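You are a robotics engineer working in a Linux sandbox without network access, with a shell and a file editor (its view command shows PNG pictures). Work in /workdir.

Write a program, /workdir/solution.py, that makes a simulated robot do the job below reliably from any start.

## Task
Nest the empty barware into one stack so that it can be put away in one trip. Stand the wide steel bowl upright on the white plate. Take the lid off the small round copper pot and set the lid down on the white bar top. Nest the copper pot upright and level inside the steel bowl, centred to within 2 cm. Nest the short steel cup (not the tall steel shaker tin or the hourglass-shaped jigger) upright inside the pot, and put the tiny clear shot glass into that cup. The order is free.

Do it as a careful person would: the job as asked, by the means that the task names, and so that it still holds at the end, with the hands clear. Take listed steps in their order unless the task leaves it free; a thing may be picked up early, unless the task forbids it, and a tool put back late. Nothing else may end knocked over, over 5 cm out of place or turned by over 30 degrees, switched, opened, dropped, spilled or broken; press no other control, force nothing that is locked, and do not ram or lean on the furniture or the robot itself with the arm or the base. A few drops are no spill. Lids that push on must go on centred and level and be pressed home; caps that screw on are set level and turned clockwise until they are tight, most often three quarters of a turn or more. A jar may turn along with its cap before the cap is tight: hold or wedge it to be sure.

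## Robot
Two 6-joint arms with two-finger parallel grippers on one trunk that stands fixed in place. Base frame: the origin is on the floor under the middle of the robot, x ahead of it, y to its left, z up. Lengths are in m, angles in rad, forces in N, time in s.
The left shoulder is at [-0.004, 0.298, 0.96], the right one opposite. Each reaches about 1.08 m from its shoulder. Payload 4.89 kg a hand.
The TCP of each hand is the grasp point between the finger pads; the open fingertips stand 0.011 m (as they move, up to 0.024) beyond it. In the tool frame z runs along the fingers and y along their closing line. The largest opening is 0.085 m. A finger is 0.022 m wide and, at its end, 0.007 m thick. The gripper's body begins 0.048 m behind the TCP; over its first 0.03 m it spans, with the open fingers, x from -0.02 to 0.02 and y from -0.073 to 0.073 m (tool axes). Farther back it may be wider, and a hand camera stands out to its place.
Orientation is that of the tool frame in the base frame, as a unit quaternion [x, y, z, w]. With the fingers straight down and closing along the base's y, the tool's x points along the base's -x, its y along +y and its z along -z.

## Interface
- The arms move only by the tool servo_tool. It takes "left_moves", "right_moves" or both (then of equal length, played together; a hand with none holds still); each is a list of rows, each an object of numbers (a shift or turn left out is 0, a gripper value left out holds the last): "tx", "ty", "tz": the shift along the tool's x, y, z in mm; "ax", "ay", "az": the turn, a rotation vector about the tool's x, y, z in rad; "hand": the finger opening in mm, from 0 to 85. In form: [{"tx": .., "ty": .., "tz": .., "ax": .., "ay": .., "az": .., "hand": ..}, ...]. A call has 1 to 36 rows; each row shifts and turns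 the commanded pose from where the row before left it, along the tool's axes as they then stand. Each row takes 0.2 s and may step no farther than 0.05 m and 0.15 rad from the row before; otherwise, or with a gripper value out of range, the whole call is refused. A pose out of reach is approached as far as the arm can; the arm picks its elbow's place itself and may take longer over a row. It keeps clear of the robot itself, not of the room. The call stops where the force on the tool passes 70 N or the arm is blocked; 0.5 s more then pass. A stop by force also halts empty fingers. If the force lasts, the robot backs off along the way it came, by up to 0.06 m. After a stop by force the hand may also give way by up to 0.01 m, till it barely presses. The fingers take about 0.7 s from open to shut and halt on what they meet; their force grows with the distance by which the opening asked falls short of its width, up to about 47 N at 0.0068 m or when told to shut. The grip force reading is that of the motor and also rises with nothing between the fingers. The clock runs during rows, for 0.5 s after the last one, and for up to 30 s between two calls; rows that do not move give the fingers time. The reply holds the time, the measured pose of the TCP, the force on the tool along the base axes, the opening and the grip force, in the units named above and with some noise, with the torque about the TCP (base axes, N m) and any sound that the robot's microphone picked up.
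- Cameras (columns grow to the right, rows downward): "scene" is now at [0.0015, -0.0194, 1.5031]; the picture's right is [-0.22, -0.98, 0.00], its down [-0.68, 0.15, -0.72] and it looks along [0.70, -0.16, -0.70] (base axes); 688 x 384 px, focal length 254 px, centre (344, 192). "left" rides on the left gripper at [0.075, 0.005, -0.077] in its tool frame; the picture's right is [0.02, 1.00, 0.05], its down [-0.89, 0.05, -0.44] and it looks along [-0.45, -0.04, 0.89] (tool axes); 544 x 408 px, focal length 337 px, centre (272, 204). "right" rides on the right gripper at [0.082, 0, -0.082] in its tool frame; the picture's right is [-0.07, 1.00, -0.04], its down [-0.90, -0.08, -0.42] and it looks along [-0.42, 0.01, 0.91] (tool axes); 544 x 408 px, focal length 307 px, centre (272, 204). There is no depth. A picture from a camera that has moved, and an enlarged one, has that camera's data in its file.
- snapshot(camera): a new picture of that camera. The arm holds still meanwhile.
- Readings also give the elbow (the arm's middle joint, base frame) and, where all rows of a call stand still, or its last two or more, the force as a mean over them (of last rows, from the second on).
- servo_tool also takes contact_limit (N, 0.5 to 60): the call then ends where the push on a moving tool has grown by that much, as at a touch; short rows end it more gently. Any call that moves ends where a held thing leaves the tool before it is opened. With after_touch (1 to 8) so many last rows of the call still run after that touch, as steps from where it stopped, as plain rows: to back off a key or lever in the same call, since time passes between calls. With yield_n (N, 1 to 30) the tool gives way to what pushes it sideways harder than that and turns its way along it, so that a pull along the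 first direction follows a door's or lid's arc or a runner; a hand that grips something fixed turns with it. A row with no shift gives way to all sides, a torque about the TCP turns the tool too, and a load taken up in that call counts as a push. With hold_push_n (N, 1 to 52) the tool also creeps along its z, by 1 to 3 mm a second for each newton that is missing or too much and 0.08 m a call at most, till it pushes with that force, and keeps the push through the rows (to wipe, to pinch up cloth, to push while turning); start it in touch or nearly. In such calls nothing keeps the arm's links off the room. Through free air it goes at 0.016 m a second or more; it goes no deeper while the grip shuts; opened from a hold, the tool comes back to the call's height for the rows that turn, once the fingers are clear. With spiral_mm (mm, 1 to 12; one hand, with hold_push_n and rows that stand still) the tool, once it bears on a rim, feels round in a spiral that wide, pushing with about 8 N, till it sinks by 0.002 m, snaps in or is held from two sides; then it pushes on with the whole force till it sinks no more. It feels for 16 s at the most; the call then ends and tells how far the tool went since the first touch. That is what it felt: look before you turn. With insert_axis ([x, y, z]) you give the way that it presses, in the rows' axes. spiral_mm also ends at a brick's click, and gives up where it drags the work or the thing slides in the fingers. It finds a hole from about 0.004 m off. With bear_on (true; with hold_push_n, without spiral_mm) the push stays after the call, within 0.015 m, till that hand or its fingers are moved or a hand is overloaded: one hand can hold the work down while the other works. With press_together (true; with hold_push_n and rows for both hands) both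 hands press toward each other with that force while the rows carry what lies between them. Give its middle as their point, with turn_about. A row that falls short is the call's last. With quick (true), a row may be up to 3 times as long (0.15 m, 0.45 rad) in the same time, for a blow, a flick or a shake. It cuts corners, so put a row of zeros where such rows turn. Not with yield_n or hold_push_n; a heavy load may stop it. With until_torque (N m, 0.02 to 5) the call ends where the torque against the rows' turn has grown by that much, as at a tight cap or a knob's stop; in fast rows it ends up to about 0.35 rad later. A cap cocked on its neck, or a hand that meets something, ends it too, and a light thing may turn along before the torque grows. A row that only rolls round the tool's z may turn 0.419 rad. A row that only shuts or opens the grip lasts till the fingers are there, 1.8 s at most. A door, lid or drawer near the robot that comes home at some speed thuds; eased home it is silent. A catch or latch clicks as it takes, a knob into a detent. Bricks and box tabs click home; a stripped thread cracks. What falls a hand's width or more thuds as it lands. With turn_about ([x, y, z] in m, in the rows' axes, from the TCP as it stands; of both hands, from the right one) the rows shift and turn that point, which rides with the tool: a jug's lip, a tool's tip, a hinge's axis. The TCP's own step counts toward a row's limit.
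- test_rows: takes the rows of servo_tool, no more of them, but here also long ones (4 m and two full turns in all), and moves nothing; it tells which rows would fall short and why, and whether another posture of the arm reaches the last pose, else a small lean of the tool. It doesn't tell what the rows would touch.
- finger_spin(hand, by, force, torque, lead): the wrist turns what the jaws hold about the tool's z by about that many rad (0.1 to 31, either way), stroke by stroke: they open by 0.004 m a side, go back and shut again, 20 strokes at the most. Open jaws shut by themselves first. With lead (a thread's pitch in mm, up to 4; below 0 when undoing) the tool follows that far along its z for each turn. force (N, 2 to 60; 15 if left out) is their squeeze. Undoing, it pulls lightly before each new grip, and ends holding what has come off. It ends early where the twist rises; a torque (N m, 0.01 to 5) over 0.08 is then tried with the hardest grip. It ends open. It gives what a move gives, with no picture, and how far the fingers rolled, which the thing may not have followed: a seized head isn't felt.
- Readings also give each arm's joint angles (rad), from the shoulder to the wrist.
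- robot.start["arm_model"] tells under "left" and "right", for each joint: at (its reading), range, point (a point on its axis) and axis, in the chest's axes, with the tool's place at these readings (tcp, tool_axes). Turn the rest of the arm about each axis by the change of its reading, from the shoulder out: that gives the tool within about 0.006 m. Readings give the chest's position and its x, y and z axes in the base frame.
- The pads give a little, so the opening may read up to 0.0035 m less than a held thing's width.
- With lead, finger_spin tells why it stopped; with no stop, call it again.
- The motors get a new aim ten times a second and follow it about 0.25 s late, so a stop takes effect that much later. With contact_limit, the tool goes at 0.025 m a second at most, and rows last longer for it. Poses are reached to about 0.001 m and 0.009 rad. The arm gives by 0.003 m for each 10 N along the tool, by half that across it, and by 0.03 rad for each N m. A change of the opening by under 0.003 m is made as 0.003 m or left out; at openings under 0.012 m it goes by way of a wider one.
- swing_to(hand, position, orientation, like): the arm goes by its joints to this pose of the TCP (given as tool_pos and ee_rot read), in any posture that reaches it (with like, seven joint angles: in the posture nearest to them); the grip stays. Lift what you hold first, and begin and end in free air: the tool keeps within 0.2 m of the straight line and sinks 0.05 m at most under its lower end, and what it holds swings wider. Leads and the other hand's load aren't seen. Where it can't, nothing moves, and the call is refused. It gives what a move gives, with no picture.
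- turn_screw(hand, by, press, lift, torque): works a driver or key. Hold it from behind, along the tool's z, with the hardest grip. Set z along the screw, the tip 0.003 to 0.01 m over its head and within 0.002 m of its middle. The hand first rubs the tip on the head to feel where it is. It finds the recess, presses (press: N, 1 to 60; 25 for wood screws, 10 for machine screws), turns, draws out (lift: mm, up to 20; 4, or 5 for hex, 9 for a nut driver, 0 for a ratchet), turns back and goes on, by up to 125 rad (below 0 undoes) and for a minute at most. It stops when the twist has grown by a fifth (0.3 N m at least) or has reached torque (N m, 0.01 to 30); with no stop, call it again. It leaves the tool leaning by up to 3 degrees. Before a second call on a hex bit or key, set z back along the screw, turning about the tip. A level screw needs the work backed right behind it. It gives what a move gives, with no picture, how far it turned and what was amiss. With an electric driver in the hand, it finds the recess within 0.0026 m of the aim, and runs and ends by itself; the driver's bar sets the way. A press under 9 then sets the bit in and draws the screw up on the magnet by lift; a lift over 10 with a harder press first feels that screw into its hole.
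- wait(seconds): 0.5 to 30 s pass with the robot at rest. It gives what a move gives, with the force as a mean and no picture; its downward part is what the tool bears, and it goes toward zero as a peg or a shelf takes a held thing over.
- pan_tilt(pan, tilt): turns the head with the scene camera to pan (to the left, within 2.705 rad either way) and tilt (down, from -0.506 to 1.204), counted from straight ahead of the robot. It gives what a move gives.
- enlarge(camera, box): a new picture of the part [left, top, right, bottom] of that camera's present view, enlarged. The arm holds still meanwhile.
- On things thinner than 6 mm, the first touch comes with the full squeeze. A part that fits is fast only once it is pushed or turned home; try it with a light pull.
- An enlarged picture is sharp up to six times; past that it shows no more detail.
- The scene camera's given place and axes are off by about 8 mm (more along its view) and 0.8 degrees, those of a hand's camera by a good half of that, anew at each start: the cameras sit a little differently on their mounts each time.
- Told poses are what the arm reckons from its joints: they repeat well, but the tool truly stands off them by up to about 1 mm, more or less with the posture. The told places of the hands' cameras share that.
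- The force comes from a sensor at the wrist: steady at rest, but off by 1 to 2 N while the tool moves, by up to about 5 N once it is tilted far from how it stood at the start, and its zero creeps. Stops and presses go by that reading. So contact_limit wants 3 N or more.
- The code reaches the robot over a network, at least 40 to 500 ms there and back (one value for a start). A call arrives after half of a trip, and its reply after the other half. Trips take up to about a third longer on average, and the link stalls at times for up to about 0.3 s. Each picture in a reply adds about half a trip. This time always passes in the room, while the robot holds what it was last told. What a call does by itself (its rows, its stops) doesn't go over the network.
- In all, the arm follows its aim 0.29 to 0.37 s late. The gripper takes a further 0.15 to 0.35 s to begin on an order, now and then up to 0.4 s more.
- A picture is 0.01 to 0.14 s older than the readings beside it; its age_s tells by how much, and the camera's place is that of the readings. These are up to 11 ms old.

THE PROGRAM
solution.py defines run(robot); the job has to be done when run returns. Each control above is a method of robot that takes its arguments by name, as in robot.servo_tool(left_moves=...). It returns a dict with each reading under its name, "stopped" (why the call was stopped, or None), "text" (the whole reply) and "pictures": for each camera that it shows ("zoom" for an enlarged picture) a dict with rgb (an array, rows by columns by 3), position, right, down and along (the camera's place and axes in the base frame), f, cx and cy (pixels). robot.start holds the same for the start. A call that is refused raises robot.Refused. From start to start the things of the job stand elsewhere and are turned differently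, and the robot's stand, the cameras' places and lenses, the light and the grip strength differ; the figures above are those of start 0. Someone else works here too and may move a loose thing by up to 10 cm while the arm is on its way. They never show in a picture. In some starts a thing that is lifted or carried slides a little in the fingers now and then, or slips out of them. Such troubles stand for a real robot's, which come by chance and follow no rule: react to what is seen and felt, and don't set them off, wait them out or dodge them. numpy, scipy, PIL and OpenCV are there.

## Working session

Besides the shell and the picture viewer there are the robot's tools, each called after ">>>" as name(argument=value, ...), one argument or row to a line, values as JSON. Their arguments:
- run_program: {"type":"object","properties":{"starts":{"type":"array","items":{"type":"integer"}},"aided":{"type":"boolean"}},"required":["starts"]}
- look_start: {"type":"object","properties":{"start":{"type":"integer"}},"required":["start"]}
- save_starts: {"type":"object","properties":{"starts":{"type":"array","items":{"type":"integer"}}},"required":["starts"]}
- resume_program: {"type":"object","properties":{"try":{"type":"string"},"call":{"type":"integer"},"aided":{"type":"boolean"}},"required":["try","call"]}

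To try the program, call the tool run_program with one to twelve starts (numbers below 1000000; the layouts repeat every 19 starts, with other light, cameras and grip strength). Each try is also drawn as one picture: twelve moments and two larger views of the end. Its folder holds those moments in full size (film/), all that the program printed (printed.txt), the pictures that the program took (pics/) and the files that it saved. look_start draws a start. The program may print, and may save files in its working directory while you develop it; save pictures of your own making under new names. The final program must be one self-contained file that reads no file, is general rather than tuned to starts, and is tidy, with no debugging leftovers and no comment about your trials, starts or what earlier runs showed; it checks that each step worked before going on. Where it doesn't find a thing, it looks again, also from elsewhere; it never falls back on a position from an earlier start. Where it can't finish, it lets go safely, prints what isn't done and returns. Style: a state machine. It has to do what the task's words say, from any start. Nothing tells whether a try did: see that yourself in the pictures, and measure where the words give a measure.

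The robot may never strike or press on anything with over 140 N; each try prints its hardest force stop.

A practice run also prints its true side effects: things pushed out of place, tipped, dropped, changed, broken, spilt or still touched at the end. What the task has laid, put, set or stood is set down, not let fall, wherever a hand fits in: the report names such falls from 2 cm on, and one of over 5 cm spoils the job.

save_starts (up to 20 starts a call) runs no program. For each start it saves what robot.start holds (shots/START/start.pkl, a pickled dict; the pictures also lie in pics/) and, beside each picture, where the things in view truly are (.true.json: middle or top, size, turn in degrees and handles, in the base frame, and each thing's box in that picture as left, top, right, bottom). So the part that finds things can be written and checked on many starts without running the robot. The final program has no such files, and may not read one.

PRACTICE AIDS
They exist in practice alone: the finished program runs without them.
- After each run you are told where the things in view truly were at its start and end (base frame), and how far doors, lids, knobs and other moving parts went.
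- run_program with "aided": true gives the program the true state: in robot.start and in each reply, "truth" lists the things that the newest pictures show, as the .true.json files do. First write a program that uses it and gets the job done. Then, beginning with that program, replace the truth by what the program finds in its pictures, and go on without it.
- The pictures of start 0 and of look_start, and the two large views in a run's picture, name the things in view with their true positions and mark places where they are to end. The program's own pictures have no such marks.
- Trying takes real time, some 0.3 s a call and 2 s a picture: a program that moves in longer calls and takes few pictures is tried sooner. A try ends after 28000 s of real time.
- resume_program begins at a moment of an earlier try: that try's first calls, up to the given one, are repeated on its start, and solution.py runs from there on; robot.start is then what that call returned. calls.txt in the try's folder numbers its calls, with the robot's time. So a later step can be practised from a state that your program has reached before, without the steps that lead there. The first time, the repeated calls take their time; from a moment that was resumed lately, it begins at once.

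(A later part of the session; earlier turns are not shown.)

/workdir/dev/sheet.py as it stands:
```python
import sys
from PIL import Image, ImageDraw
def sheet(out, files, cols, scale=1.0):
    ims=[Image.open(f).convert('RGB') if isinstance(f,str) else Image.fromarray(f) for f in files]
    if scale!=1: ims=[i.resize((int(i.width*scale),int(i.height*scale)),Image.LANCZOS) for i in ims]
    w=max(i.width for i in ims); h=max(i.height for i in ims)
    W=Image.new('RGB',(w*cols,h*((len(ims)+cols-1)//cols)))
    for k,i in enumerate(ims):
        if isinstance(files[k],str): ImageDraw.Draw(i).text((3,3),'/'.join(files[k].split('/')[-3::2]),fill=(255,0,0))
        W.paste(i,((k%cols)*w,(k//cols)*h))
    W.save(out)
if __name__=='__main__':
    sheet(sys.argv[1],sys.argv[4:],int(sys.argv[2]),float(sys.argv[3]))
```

>>> run_program(
  starts=[0,1,2,3,4,5,6,7,8,9,10,11],
  aided=true,
)

```text
start 0: the program ran to its end; ended at 18 s after 19 calls; force stops 0; side effects: none; picture: runs/006_start0/film.png
truly, at the start (base frame, m): steel ice bowl middle [0.764, -0.332, 0.944], turned 94.0 degrees; side plate middle [0.743, -0.055, 0.908], turned -87.0 degrees; copper lid middle [0.798, 0.171, 0.981], turned -32.0 degrees; white bar top top [0.875, -0.206, 0.898], turned -96.0 degrees; copper pot middle [0.798, 0.171, 0.934], turned -32.0 degrees; steel julep cup middle [0.571, -0.267, 0.952], turned -45.0 degrees; shot glass middle [0.621, 0.084, 0.928], turned 25.0 degrees; orange curacao bottle cap middle [0.635, 0.236, 1.14], turned 164.0 degrees; orange curacao bottle middle [0.635, 0.236, 1.022], turned 164.0 degrees
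truly, at the end (base frame, m): steel ice bowl middle [0.764, -0.332, 0.944], turned 94.0 degrees; side plate middle [0.743, -0.055, 0.908], turned -87.0 degrees; copper lid middle [0.798, 0.171, 0.981], turned -32.0 degrees; white bar top top [0.875, -0.206, 0.898], turned -96.0 degrees; copper pot middle [0.798, 0.171, 0.934], turned -32.0 degrees; steel julep cup middle [0.571, -0.267, 0.952], turned -45.0 degrees; shot glass middle [0.621, 0.084, 0.928], turned 25.0 degrees; aged rum bottle cap middle [0.868, 0.358, 1.118], turned 41.0 degrees; walnut amaro bottle cap middle [0.746, -0.54, 1.19], turned -169.0 degrees; orange curacao bottle cap middle [0.635, 0.236, 1.14], turned 164.0 degrees; apricot brandy bottle stopper middle [1.054, 0.441, 1.088], turned -84.0 degrees; dry gin bottle stopper middle [1.096, 0.322, 1.104], turned -96.0 degrees; aged rum bottle middle [0.868, 0.358, 1.013], turned 41.0 degrees; walnut amaro bottle middle [0.746, -0.54, 1.051], turned -169.0 degrees; ice cube middle [1.02, -0.225, 1.004], turned -106.0 degrees; stemmed cocktail glass middle [1.02, -0.226, 0.972], turned -134.0 degrees

start 1: the program ran to its end; ended at 20 s after 19 calls; force stops 0; side effects: none; picture: runs/006_start1/film.png
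truly, at the start (base frame, m): steel ice bowl middle [0.632, -0.372, 0.942], turned 7.0 degrees; side plate middle [0.801, -0.06, 0.907], turned -149.0 degrees; copper lid middle [0.799, 0.286, 0.98], turned -69.0 degrees; white bar top top [0.925, -0.18, 0.897], turned -93.0 degrees; copper pot middle [0.799, 0.286, 0.933], turned -69.0 degrees; ice bowl top [0.632, -0.372, 0.901], turned 7.0 degrees; steel julep cup middle [0.611, -0.081, 0.951], turned -6.0 degrees; shot glass middle [0.661, 0.266, 0.927], turned -89.0 degrees; coffee liqueur bottle stopper middle [0.681, 0.125, 1.128], turned -53.0 degrees; coffee liqueur bottle middle [0.681, 0.125, 1.013], turned -53.0 degrees
truly, at the end (base frame, m): steel ice bowl middle [0.632, -0.372, 0.942], turned 7.0 degrees; side plate middle [0.801, -0.06, 0.907], turned -149.0 degrees; copper lid middle [0.799, 0.286, 0.98], turned -69.0 degrees; white bar top top [0.925, -0.18, 0.897], turned -93.0 degrees; copper pot middle [0.799, 0.286, 0.933], turned -69.0 degrees; ice bowl top [0.632, -0.372, 0.901], turned 7.0 degrees; steel julep cup middle [0.611, -0.081, 0.951], turned -6.0 degrees; shot glass middle [0.661, 0.266, 0.927], turned -89.0 degrees; banana liqueur bottle stopper middle [0.905, 0.127, 1.179], turned 116.0 degrees; coffee liqueur bottle stopper middle [0.681, 0.125, 1.128], turned -53.0 degrees; dry gin bottle stopper middle [1.116, 0.359, 1.103], turned -93.0 degrees; apricot brandy bottle stopper middle [1.077, 0.478, 1.087], turned -97.0 degrees; banana liqueur bottle middle [0.905, 0.127, 1.039], turned 116.0 degrees; steel jigger middle [1.022, 0.199, 0.977], turned -93.0 degrees; steel shaker tin middle [1.083, -0.272, 0.985], turned -75.0 degrees; coffee liqueur bottle middle [0.681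, 0.125, 1.013], turned -53.0 degrees

start 2: the program ran to its end; ended at 23 s after 19 calls; force stops 0; side effects: none; picture: runs/006_start2/film.png
truly, at the start (base frame, m): steel ice bowl middle [0.827, -0.412, 0.943], turned 119.0 degrees; side plate middle [0.615, 0.041, 0.908], turned 92.0 degrees; copper lid middle [0.694, 0.426, 0.98], turned -13.0 degrees; white bar top top [0.892, -0.089, 0.898], turned -93.0 degrees; copper pot middle [0.694, 0.426, 0.934], turned -13.0 degrees; steel julep cup middle [0.565, -0.261, 0.952], turned -108.0 degrees; shot glass middle [0.58, 0.245, 0.928], turned 27.0 degrees
truly, at the end (base frame, m): steel ice bowl middle [0.827, -0.412, 0.943], turned 119.0 degrees; side plate middle [0.615, 0.041, 0.908], turned 92.0 degrees; copper lid middle [0.694, 0.426, 0.98], turned -13.0 degrees; white bar top top [0.892, -0.089, 0.898], turned -93.0 degrees; copper pot middle [0.694, 0.426, 0.934], turned -13.0 degrees; ice bowl top [0.827, -0.412, 0.902], turned 119.0 degrees; steel julep cup middle [0.565, -0.261, 0.952], turned -108.0 degrees; shot glass middle [0.58, 0.245, 0.928], turned 27.0 degrees; orange curacao bottle cap middle [0.82, 0.14, 1.14], turned 110.0 degrees; honey liqueur bottle stopper middle [1.097, -0.36, 1.109], turned -91.0 degrees; dry gin bottle stopper middle [1.078, 0.453, 1.104], turned -93.0 degrees; steel jigger middle [0.986, 0.292, 0.979], turned -93.0 degrees; apricot brandy bottle stopper middle [1.048, 0.588, 1.088], turned -47.0 degrees; orange curacao bottle middle [0.82, 0.14, 1.021], turned 110.0 degrees; honey liqueur bottle middle [1.097, -0.36, 1.002], turned -91.0 degrees; mixing glass middle [1.064, 0.178, 0.99], turned -93.0 degrees

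start 3: the program ran to its end; ended at 22 s after 19 calls; force stops 0; side effects: none; picture: runs/006_start3/film.png
truly, at the start (base frame, m): steel ice bowl middle [0.924, -0.304, 0.936], turned -63.0 degrees; side plate middle [0.78, 0.099, 0.901], turned 160.0 degrees; copper lid middle [0.865, 0.36, 0.974], turned 91.0 degrees; white bar top top [0.967, -0.058, 0.891], turned -90.0 degrees; copper pot middle [0.865, 0.36, 0.927], turned 91.0 degrees; steel julep cup middle [0.712, -0.129, 0.945], turned -36.0 degrees; copper pot top [0.865, 0.36, 0.895], turned 91.0 degrees; shot glass middle [0.68, 0.259, 0.921], turned 31.0 degrees
truly, at the end (base frame, m): steel ice bowl middle [0.924, -0.304, 0.936], turned -63.0 degrees; side plate middle [0.78, 0.099, 0.901], turned 160.0 degrees; copper lid middle [0.865, 0.36, 0.974], turned 91.0 degrees; white bar top top [0.967, -0.058, 0.891], turned -90.0 degrees; copper pot middle [0.865, 0.36, 0.927], turned 91.0 degrees; ice bowl top [0.924, -0.304, 0.895], turned -63.0 degrees; steel julep cup middle [0.712, -0.129, 0.945], turned -36.0 degrees; shot glass middle [0.68, 0.259, 0.921], turned 31.0 degrees; mint amaro bottle cap middle [0.783, -0.512, 1.168], turned 159.0 degrees; mint amaro bottle middle [0.783, -0.512, 1.036], turned 159.0 degrees; dry gin bottle stopper middle [1.127, 0.491, 1.097], turned -90.0 degrees; steel jigger middle [1.043, 0.327, 0.975], turned -90.0 degrees

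start 4: the program ran to its end; ended at 18 s after 19 calls; force stops 0; side effects: none; picture: runs/006_start4/film.png
truly, at the start (base frame, m): steel ice bowl middle [1.013, -0.421, 0.952], turned -112.0 degrees; side plate middle [0.821, -0.032, 0.917], turned -86.0 degrees; copper lid middle [0.713, 0.319, 0.99], turned 150.0 degrees; white bar top top [0.967, -0.149, 0.907], turned -91.0 degrees; copper pot middle [0.713, 0.319, 0.943], turned 150.0 degrees; steel julep cup middle [0.651, -0.252, 0.961], turned 56.0 degrees; shot glass middle [0.889, 0.206, 0.937], turned -62.0 degrees; black rum bottle cap middle [0.864, 0.505, 1.152], turned -62.0 degrees
truly, at the end (base frame, m): steel ice bowl middle [1.013, -0.421, 0.952], turned -112.0 degrees; side plate middle [0.821, -0.032, 0.917], turned -86.0 degrees; copper lid middle [0.713, 0.319, 0.99], turned 150.0 degrees; white bar top top [0.967, -0.149, 0.907], turned -91.0 degrees; copper pot middle [0.713, 0.319, 0.943], turned 150.0 degrees; ice bowl top [1.013, -0.421, 0.911], turned -112.0 degrees; steel julep cup middle [0.651, -0.252, 0.961], turned 56.0 degrees; shot glass middle [0.889, 0.206, 0.937], turned -62.0 degrees; black rum bottle cap middle [0.864, 0.505, 1.152], turned -62.0 degrees; dry gin bottle stopper middle [1.14, 0.396, 1.113], turned -91.0 degrees; black rum bottle middle [0.864, 0.505, 1.035], turned -62.0 degrees; apricot brandy bottle stopper middle [1.105, 0.497, 1.097], turned -100.0 degrees; steel jigger middle [1.052, 0.233, 0.989], turned -91.0 degrees

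start 5: the program ran to its end; ended at 23 s after 19 calls; force stops 0; side effects: none; picture: runs/006_start5/film.png
truly, at the start (base frame, m): steel ice bowl middle [0.808, -0.289, 0.953], turned 84.0 degrees; side plate middle [0.737, -0.022, 0.917], turned -75.0 degrees; copper lid middle [0.878, 0.296, 0.99], turned 174.0 degrees; white bar top top [0.892, -0.147, 0.907], turned -94.0 degrees; copper pot middle [0.878, 0.296, 0.943], turned 174.0 degrees; steel julep cup middle [0.619, -0.176, 0.961], turned 68.0 degrees; shot glass middle [0.741, 0.299, 0.937], turned -37.0 degrees; dry vermouth bottle cap middle [0.588, -0.447, 1.162], turned -118.0 degrees
truly, at the end (base frame, m): steel ice bowl middle [0.808, -0.289, 0.953], turned 84.0 degrees; side plate middle [0.737, -0.022, 0.917], turned -75.0 degrees; copper lid middle [0.878, 0.296, 0.99], turned 174.0 degrees; white bar top top [0.892, -0.147, 0.907], turned -94.0 degrees; copper pot middle [0.878, 0.296, 0.943], turned 174.0 degrees; ice bowl top [0.808, -0.289, 0.911], turned 84.0 degrees; steel julep cup middle [0.619, -0.176, 0.961], turned 68.0 degrees; shot glass middle [0.741, 0.299, 0.937], turned -37.0 degrees; dry vermouth bottle cap middle [0.588, -0.447, 1.162], turned -118.0 degrees; dry gin bottle stopper middle [1.096, 0.387, 1.113], turned -94.0 degrees; apricot brandy bottle stopper middle [1.126, 0.486, 1.097], turned -98.0 degrees; lime juice bottle cap middle [1.043, 0.55, 1.051], turned -111.0 degrees; steel jigger middle [0.998, 0.23, 0.983], turned -94.0 degrees; steel shaker tin middle [1.047, -0.236, 0.995], turned -71.0 degrees; dry vermouth bottle middle [0.588, -0.447, 1.04], turned -118.0 degrees; dry gin bottle middle [1.096, 0.387, 1.011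], turned -94.0 degrees

start 6: the program ran to its end; ended at 18 s after 19 calls; force stops 0; side effects: none; picture: runs/006_start6/film.png
truly, at the start (base frame, m): steel ice bowl middle [0.796, -0.282, 0.954], turned -89.0 degrees; side plate middle [0.736, 0.081, 0.918], turned 153.0 degrees; copper lid middle [0.633, 0.375, 0.991], turned -132.0 degrees; white bar top top [0.885, -0.138, 0.908], turned -92.0 degrees; copper pot middle [0.633, 0.375, 0.944], turned -132.0 degrees; steel julep cup middle [0.609, -0.238, 0.962], turned 120.0 degrees; shot glass middle [0.819, 0.262, 0.938], turned 164.0 degrees
truly, at the end (base frame, m): steel ice bowl middle [0.796, -0.282, 0.954], turned -89.0 degrees; side plate middle [0.736, 0.081, 0.918], turned 153.0 degrees; copper lid middle [0.633, 0.375, 0.991], turned -132.0 degrees; white bar top top [0.885, -0.138, 0.908], turned -92.0 degrees; copper pot middle [0.633, 0.375, 0.944], turned -132.0 degrees; ice bowl top [0.796, -0.282, 0.912], turned -89.0 degrees; steel julep cup middle [0.609, -0.238, 0.962], turned 120.0 degrees; shot glass middle [0.819, 0.262, 0.938], turned 164.0 degrees; gold rum bottle cap middle [0.827, 0.531, 1.181], turned -136.0 degrees; gold tequila bottle stopper middle [0.953, -0.424, 1.109], turned 38.0 degrees; apricot brandy bottle stopper middle [1.0, 0.491, 1.098], turned -89.0 degrees; dry gin bottle stopper middle [1.065, 0.405, 1.114], turned -92.0 degrees; gold rum bottle middle [0.827, 0.531, 1.05], turned -136.0 degrees; gold tequila bottle middle [0.953, -0.424, 1.01], turned 38.0 degrees; aromatic bitters bottle cap middle [0.965, 0.602, 1.07], turned -63.0 degrees; steel jigger middle [0.975, 0.244, 0.987], turned -92.0 degrees

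start 7: the program ran to its end; ended at 18 s after 19 calls; force stops 0; side effects: none; picture: runs/006_start7/film.png
truly, at the start (base frame, m): steel ice bowl middle [0.962, -0.27, 0.949], turned -77.0 degrees; side plate middle [0.821, 0.124, 0.913], turned 14.0 degrees; copper lid middle [0.764, 0.448, 0.986], turned 138.0 degrees; white bar top top [0.976, 0.014, 0.903], turned -86.0 degrees; copper pot middle [0.764, 0.448, 0.939], turned 138.0 degrees; steel julep cup middle [0.685, -0.14, 0.957], turned -4.0 degrees; shot glass middle [0.649, 0.12, 0.933], turned -13.0 degrees
truly, at the end (base frame, m): steel ice bowl middle [0.962, -0.27, 0.949], turned -77.0 degrees; side plate middle [0.821, 0.124, 0.913], turned 14.0 degrees; copper lid middle [0.764, 0.448, 0.986], turned 138.0 degrees; white bar top top [0.976, 0.014, 0.903], turned -86.0 degrees; copper pot middle [0.764, 0.448, 0.939], turned 138.0 degrees; ice bowl top [0.962, -0.27, 0.907], turned -77.0 degrees; steel julep cup middle [0.685, -0.14, 0.957], turned -4.0 degrees; shot glass middle [0.649, 0.12, 0.933], turned -13.0 degrees; rested tequila bottle stopper middle [0.637, 0.599, 1.225], turned -114.0 degrees; steel jigger middle [1.026, 0.403, 0.983], turned -86.0 degrees; dry gin bottle stopper middle [1.099, 0.573, 1.109], turned -86.0 degrees; mixing glass middle [1.116, 0.299, 0.996], turned -86.0 degrees

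start 8: the program ran to its end; ended at 21 s after 19 calls; force stops 0; side effects: none; picture: runs/006_start8/film.png
truly, at the start (base frame, m): steel ice bowl middle [0.867, -0.48, 0.942], turned 119.0 degrees; side plate middle [0.805, -0.006, 0.907], turned -95.0 degrees; copper lid middle [0.816, 0.248, 0.979], turned 38.0 degrees; white bar top top [0.938, -0.132, 0.897], turned -90.0 degrees; copper pot middle [0.816, 0.248, 0.933], turned 38.0 degrees; steel julep cup middle [0.665, -0.235, 0.951], turned 24.0 degrees; shot glass middle [0.752, 0.378, 0.927], turned 10.0 degrees; mint amaro bottle cap middle [0.65, -0.431, 1.173], turned -68.0 degrees
truly, at the end (base frame, m): steel ice bowl middle [0.867, -0.48, 0.942], turned 119.0 degrees; side plate middle [0.805, -0.006, 0.907], turned -95.0 degrees; copper lid middle [0.816, 0.248, 0.979], turned 38.0 degrees; white bar top top [0.938, -0.132, 0.897], turned -90.0 degrees; copper pot middle [0.816, 0.248, 0.933], turned 38.0 degrees; ice bowl top [0.867, -0.48, 0.901], turned 119.0 degrees; steel julep cup middle [0.665, -0.235, 0.951], turned 24.0 degrees; shot glass middle [0.752, 0.378, 0.927], turned 10.0 degrees; blackcurrant liqueur bottle cap middle [0.823, -0.291, 1.187], turned -166.0 degrees; mint amaro bottle cap middle [0.65, -0.431, 1.173], turned -68.0 degrees; gold tequila bottle stopper middle [0.887, 0.473, 1.097], turned 10.0 degrees; blackcurrant liqueur bottle middle [0.823, -0.291, 1.045], turned -166.0 degrees; dry gin bottle stopper middle [1.095, 0.418, 1.103], turned -90.0 degrees; apricot brandy bottle stopper middle [1.078, 0.518, 1.087], turned -90.0 degrees; gold tequila bottle middle [0.887, 0.473, 0.998], turned 10.0 degrees; mint amaro bottle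 middle [0.65, -0.431, 1.042], turned -68.0 degrees

start 9: the program ran to its end; ended at 20 s after 19 calls; force stops 0; side effects: none; picture: runs/006_start9/film.png
truly, at the start (base frame, m): steel ice bowl middle [0.983, -0.253, 0.938], turned -176.0 degrees; side plate middle [0.749, -0.04, 0.903], turned 31.0 degrees; copper lid middle [0.733, 0.296, 0.975], turned 40.0 degrees; white bar top top [0.956, -0.183, 0.893], turned -93.0 degrees; copper pot middle [0.733, 0.296, 0.929], turned 40.0 degrees; steel julep cup middle [0.638, -0.3, 0.947], turned 64.0 degrees; shot glass middle [0.662, 0.119, 0.923], turned -173.0 degrees; apricot brandy bottle stopper middle [0.661, -0.503, 1.083], turned -33.0 degrees; apricot brandy bottle middle [0.661, -0.503, 0.99], turned -33.0 degrees
truly, at the end (base frame, m): steel ice bowl middle [0.983, -0.253, 0.938], turned -176.0 degrees; side plate middle [0.749, -0.04, 0.903], turned 31.0 degrees; copper lid middle [0.733, 0.296, 0.975], turned 40.0 degrees; white bar top top [0.956, -0.183, 0.893], turned -93.0 degrees; copper pot middle [0.733, 0.296, 0.929], turned 40.0 degrees; ice bowl top [0.983, -0.253, 0.897], turned -176.0 degrees; steel julep cup middle [0.638, -0.3, 0.947], turned 64.0 degrees; shot glass middle [0.662, 0.119, 0.923], turned -173.0 degrees; honey liqueur bottle stopper middle [0.937, 0.475, 1.104], turned -132.0 degrees; apricot brandy bottle stopper middle [0.661, -0.503, 1.083], turned -33.0 degrees; dry gin bottle stopper middle [1.143, 0.358, 1.099], turned -93.0 degrees; honey liqueur bottle middle [0.937, 0.475, 0.997], turned -132.0 degrees; lime juice bottle cap middle [1.078, 0.565, 1.037], turned -110.0 degrees; apricot brandy bottle middle [0.661,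 -0.503, 0.99], turned -33.0 degrees; steel jigger middle [1.05, 0.197, 0.97], turned -93.0 degrees

start 10: the program ran to its end; ended at 17 s after 19 calls; force stops 0; side effects: none; picture: runs/006_start10/film.png
truly, at the start (base frame, m): steel ice bowl middle [0.771, -0.326, 0.955], turned 100.0 degrees; side plate middle [0.785, -0.048, 0.919], turned -121.0 degrees; copper lid middle [0.839, 0.221, 0.992], turned -95.0 degrees; white bar top top [0.91, -0.188, 0.91], turned -95.0 degrees; copper pot middle [0.839, 0.221, 0.945], turned -95.0 degrees; ice bowl top [0.771, -0.326, 0.913], turned 100.0 degrees; steel julep cup middle [0.605, -0.141, 0.963], turned -117.0 degrees; shot glass middle [0.624, 0.277, 0.939], turned -135.0 degrees; coffee liqueur bottle stopper middle [0.636, -0.538, 1.14], turned -4.0 degrees; coffee liqueur bottle middle [0.636, -0.538, 1.025], turned -4.0 degrees
truly, at the end (base frame, m): steel ice bowl middle [0.771, -0.326, 0.955], turned 100.0 degrees; side plate middle [0.785, -0.048, 0.919], turned -121.0 degrees; copper lid middle [0.839, 0.221, 0.992], turned -95.0 degrees; white bar top top [0.91, -0.188, 0.91], turned -95.0 degrees; copper pot middle [0.839, 0.221, 0.945], turned -95.0 degrees; ice bowl top [0.771, -0.326, 0.913], turned 100.0 degrees; steel julep cup middle [0.605, -0.141, 0.963], turned -117.0 degrees; shot glass middle [0.624, 0.277, 0.939], turned -135.0 degrees; coffee liqueur bottle stopper middle [0.636, -0.538, 1.14], turned -4.0 degrees; dry gin bottle stopper middle [1.117, 0.346, 1.115], turned -95.0 degrees; steel jigger middle [1.018, 0.189, 0.994], turned -95.0 degrees; apricot brandy bottle stopper middle [1.175, 0.468, 1.099], turned -78.0 degrees; ice cube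 middle [1.088, -0.194, 1.015], turned -124.0 degrees; lime juice bottle cap middle [1.105, 0.554, 1.053], turned -77.0 degrees; aromatic bitters bottle cap middle [1.059, 0.627, 1.071], turned -105.0 degrees; coffee liqueur bottle middle [0.636, -0.538, 1.025], turned -4.0 degrees

start 11: the program ran to its end; ended at 27 s after 19 calls; force stops 0; side effects: none; picture: runs/006_start11/film.png
truly, at the start (base frame, m): steel ice bowl middle [0.735, -0.355, 0.954], turned -13.0 degrees; side plate middle [0.797, 0.009, 0.919], turned 28.0 degrees; copper lid middle [0.631, 0.203, 0.991], turned 94.0 degrees; white bar top top [0.916, -0.173, 0.909], turned -95.0 degrees; copper pot middle [0.631, 0.203, 0.945], turned 94.0 degrees; steel julep cup middle [0.694, -0.188, 0.963], turned 29.0 degrees; shot glass middle [0.79, 0.307, 0.939], turned 14.0 degrees
truly, at the end (base frame, m): steel ice bowl middle [0.735, -0.355, 0.954], turned -13.0 degrees; side plate middle [0.797, 0.009, 0.919], turned 28.0 degrees; copper lid middle [0.631, 0.203, 0.991], turned 94.0 degrees; white bar top top [0.916, -0.173, 0.909], turned -95.0 degrees; copper pot middle [0.631, 0.203, 0.945], turned 94.0 degrees; ice bowl top [0.735, -0.355, 0.913], turned -13.0 degrees; steel julep cup middle [0.694, -0.188, 0.963], turned 29.0 degrees; shot glass middle [0.79, 0.307, 0.939], turned 14.0 degrees; rested tequila bottle stopper middle [0.687, 0.483, 1.23], turned -44.0 degrees; liquorice liqueur bottle cap middle [0.941, -0.494, 1.178], turned 142.0 degrees; dry gin bottle stopper middle [1.121, 0.361, 1.115], turned -95.0 degrees; apricot brandy bottle stopper middle [1.09, 0.461, 1.099], turned -135.0 degrees; liquorice liqueur bottle middle [0.941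, -0.494, 1.047], turned 142.0 degrees; rested tequila bottle middle [0.687, 0.483, 1.071], turned -44.0 degrees; steel shaker tin middle [1.052, -0.31, 0.997], turned -41.0 degrees; aromatic bitters bottle cap middle [1.044, 0.591, 1.07], turned -91.0 degrees
```

```bash
cd /workdir; cp solution.py dev/collect_survey.py; ls runs/006_start8; python3 dev/sheet.py pics/a.png 4 0.7 $(ls runs/006_start8/pics/*.png | tail -n 12)
```

```text
calls.txt
film
film.png
pics
printed.txt
solution.py
survey.pkl
```

View /workdir/pics/a.png

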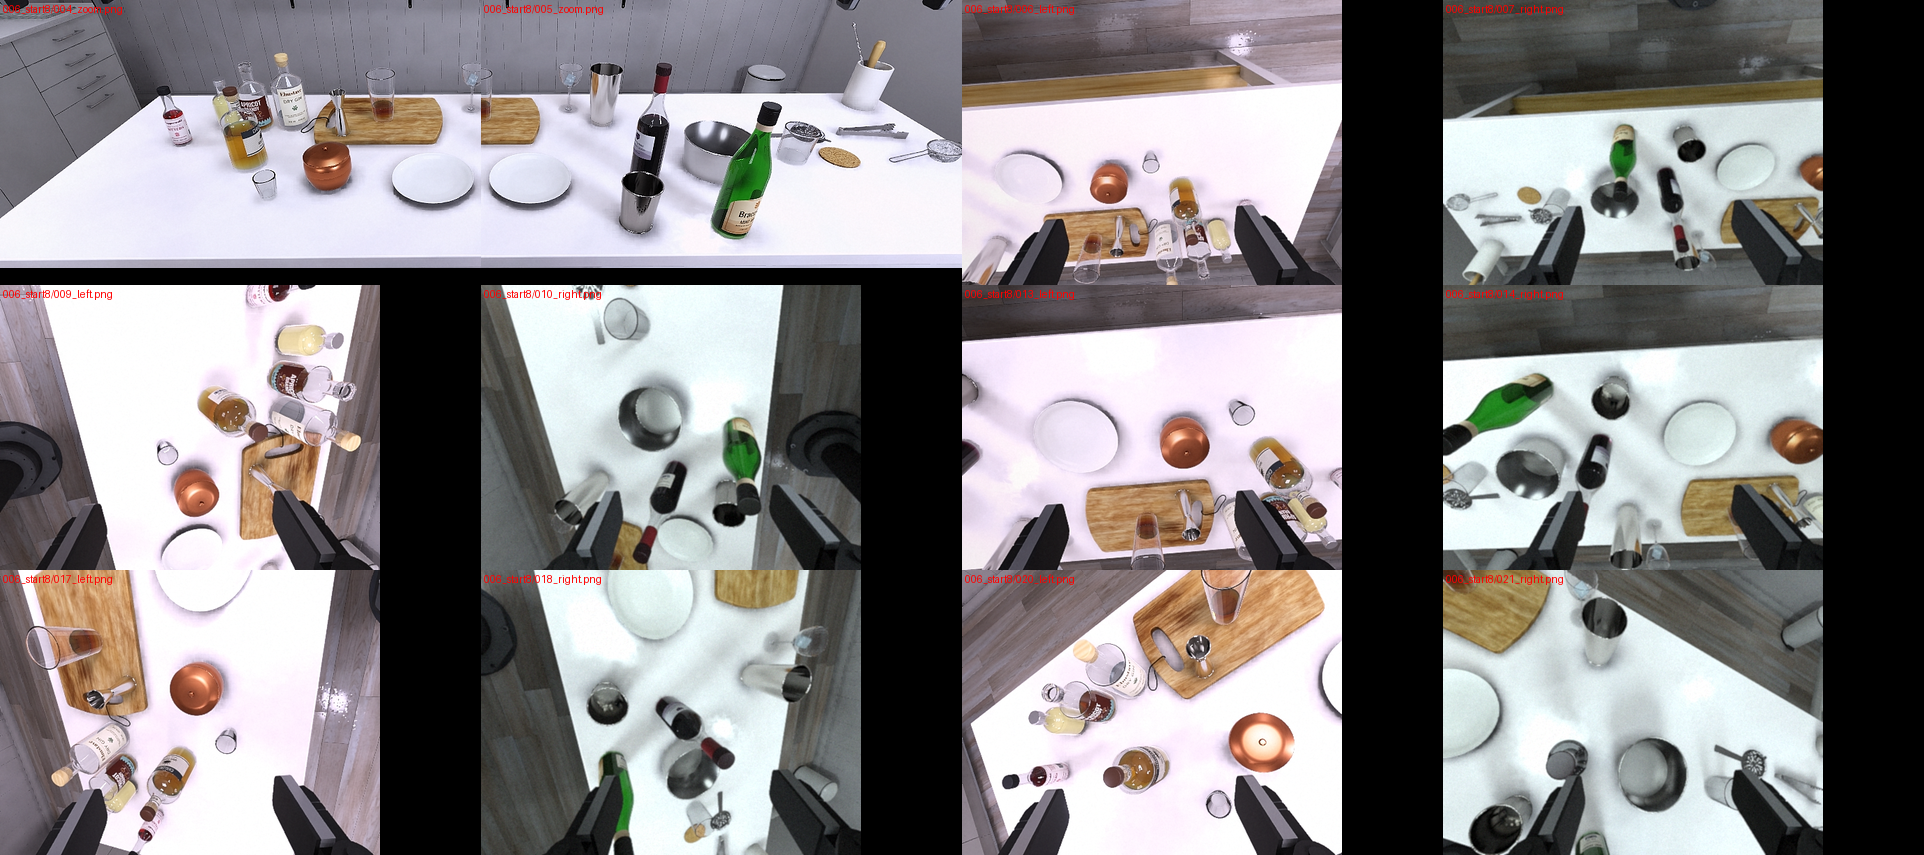

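```bash
cd /workdir
cat > dev/vis.py <<'EOF'
import numpy as np, cv2
from scipy.spatial.transform import Rotation as Rot
from scipy import ndimage
from scipy.optimize import least_squares
UP = np.array([0., 0., 1.])
def unit(v):
    return v / np.maximum(np.linalg.norm(v, axis=-1, keepdims=True), 1e-12)
def tip_reach(w):
    return np.sqrt(0.0575**2-(w/2-0.0057)**2)-0.033

class View:
    def __init__(self, picture, mount):
        self.rgb = np.asarray(picture['rgb'], np.uint8)
        self.told_place = np.array(picture['position'], float)
        self.told_axes = Rot.from_matrix(np.array([picture[k] for k in ('right', 'down', 'along')]).T).as_matrix()
        self.f = picture['f']; self.centre = np.array([picture['cx'], picture['cy']]) - 0.5
        self.mount = mount
        self.clear = np.ones(self.rgb.shape[:2], np.uint8)
    def pose(self, mount=None):
        mount = self.mount if mount is None else mount
        return self.told_place + self.told_axes @ mount[:3], self.told_axes @ cv2.Rodrigues(mount[3:])[0]
    def project(self, points):
        place, axes = self.pose()
        local = (points - place) @ axes
        return self.centre + self.f * local[..., :2] / np.maximum(local[..., 2:], 1e-3), local[..., 2]
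    def lookup(self, image, points, outside=0):
        uv, depth = self.project(points)
        u, v = np.moveaxis(np.rint(uv).astype(int), -1, 0)
        h, w = image.shape[:2]
        inside = (depth > 0.01) & (u >= 2) & (u < w-2) & (v >= 2) & (v < h-2)
        out = image[np.clip(v, 0, h-1), np.clip(u, 0, w-1)]
        out[~inside] = outside
        return out
    def hide(self, points):
        uv = np.clip(self.project(points)[0], -2e4, 2e4)
        cv2.fillConvexPoly(self.clear, cv2.convexHull(uv.astype(np.int32)), 0)
    def find_edges(self):
        smooth = cv2.GaussianBlur(self.rgb.astype(np.float32), (0, 0), 1.0)
        layers = smooth @ np.float32([[0.33, 0.4], [0.34, -0.2], [0.33, -0.2]])
        gu = cv2.Scharr(layers, cv2.CV_32F, 1, 0) / 32; gv = cv2.Scharr(layers, cv2.CV_32F, 0, 1) / 32
        size = np.hypot(gu, gv)
        pick = size.argmax(-1)[..., None]
        gu, gv, size = [np.take_along_axis(a, pick, -1)[..., 0] for a in (gu, gv, size)]
        self.slope = size; self.smooth = smooth
        lit = (layers[..., 0] < 245) & (self.clear > 0)
        self.grain = np.percentile(size[lit], 15)
        low = np.clip(2.5*self.grain, 1.0, 3.0)
        found = cv2.Canny((gu*64).astype(np.int16), (gv*64).astype(np.int16), low*64, 1.8*low*64, L2gradient=True)
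        found[:3] = found[-3:] = found[:, :3] = found[:, -3:] = 0
        self.found = found
        v, u = np.nonzero(found * self.clear)
        normal = np.stack([gu[v, u], gv[v, u]], 1) / size[v, u, None]
        a, b, c = [ndimage.map_coordinates(size, [v + k*normal[:, 1], u + k*normal[:, 0]], order=1) for k in (-1, 0, 1)]
        shift = np.clip(0.5*(a-c)/np.minimum(a-2*b+c, -1e-6), -0.6, 0.6)
        xy = (np.stack([u, v], 1) + shift[:, None]*normal - self.centre) / self.f
        self.rays = unit(np.c_[xy, np.ones(len(xy))])
        self.normals = unit(np.c_[normal, -(normal*xy).sum(1)])
        self.strength = b / (b + 2*low)

def finger_boxes(w, m=0.006):
    tip = tip_reach(w)
    for s in (-1, 1):
        yield np.array([[x, s*y, z] for x in (-0.011-m, 0.011+m) for y in (w/2-m, w/2+0.013+m) for z in (tip+m, tip-0.045)])
        yield np.array([[x, s*y, z] for x in (-0.02-m, 0.02+m) for y, z in ((w/2-m, tip-0.038), (w/2+0.033+m, tip-0.044), (0.075, -0.07), (0.01, -0.06))])

def load(path):
    import pickle
    d = pickle.load(open(path, 'rb'))
    mounts = {c: np.zeros(6) for c in ('scene', 'left', 'right')}
    views = []
    for e in d['log'][1:]:
        v = View(e['pic'], mounts[e['cam']]); v.camera = e['cam']
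        if e['pose'] is not None:
            for box in finger_boxes(0.085): v.hide(e['pose'][0] + box @ e['pose'][1].T)
        v.find_edges(); views.append(v)
    return views, mounts, d['truth']
EOF
cd dev && python3 -c "
from vis import *
from sheet import sheet
ims=[]
for s,idx in ((8,(0,5,7,8)),(11,(0,6,7,8)),(2,(0,6,7,8)),(4,(0,6,7,8))):
    V,M,T=load(f'../runs/006_start{s}/survey.pkl')
    print([round(float(v.grain),2) for v in V],[len(v.rays) for v in V])
    for i in idx:
        v=V[i]; im=v.rgb.copy(); im[v.found>0]=(255,0,0); im[v.clear==0]=im[v.clear==0]//2+np.uint8([0,0,100]); ims.append(im[:,-544:])
sheet('../pics/a.png',ims,4,0.85)
"
```

```text
[0.24, 0.29, 0.53, 0.63, 0.87, 0.58, 0.49, 0.63, 0.87, 0.65, 1.04, 0.6] [22650, 23173, 21670, 17920, 15402, 15835, 16177, 16667, 17947, 16308, 19571, 18182]
[0.57, 0.55, 0.72, 0.47, 0.32, 0.2, 0.73, 0.23, 0.8, 0.58, 0.45, 0.31] [25809, 21184, 19027, 22234, 20052, 17435, 14348, 19074, 18448, 18468, 21346, 24371]
[0.34, 0.34, 0.3, 0.19, 0.25, 0.19, 0.29, 0.19, 0.3, 0.21, 0.35, 0.2] [25347, 24179, 24852, 16341, 20381, 12906, 20123, 12735, 22965, 15295, 26921, 13465]
[0.38, 0.35, 0.49, 0.27, 0.44, 0.21, 0.46, 0.23, 0.47, 0.24, 0.44, 0.21] [29794, 26153, 25192, 17854, 22683, 13138, 22677, 14757, 23092, 16132, 23485, 14454]
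```

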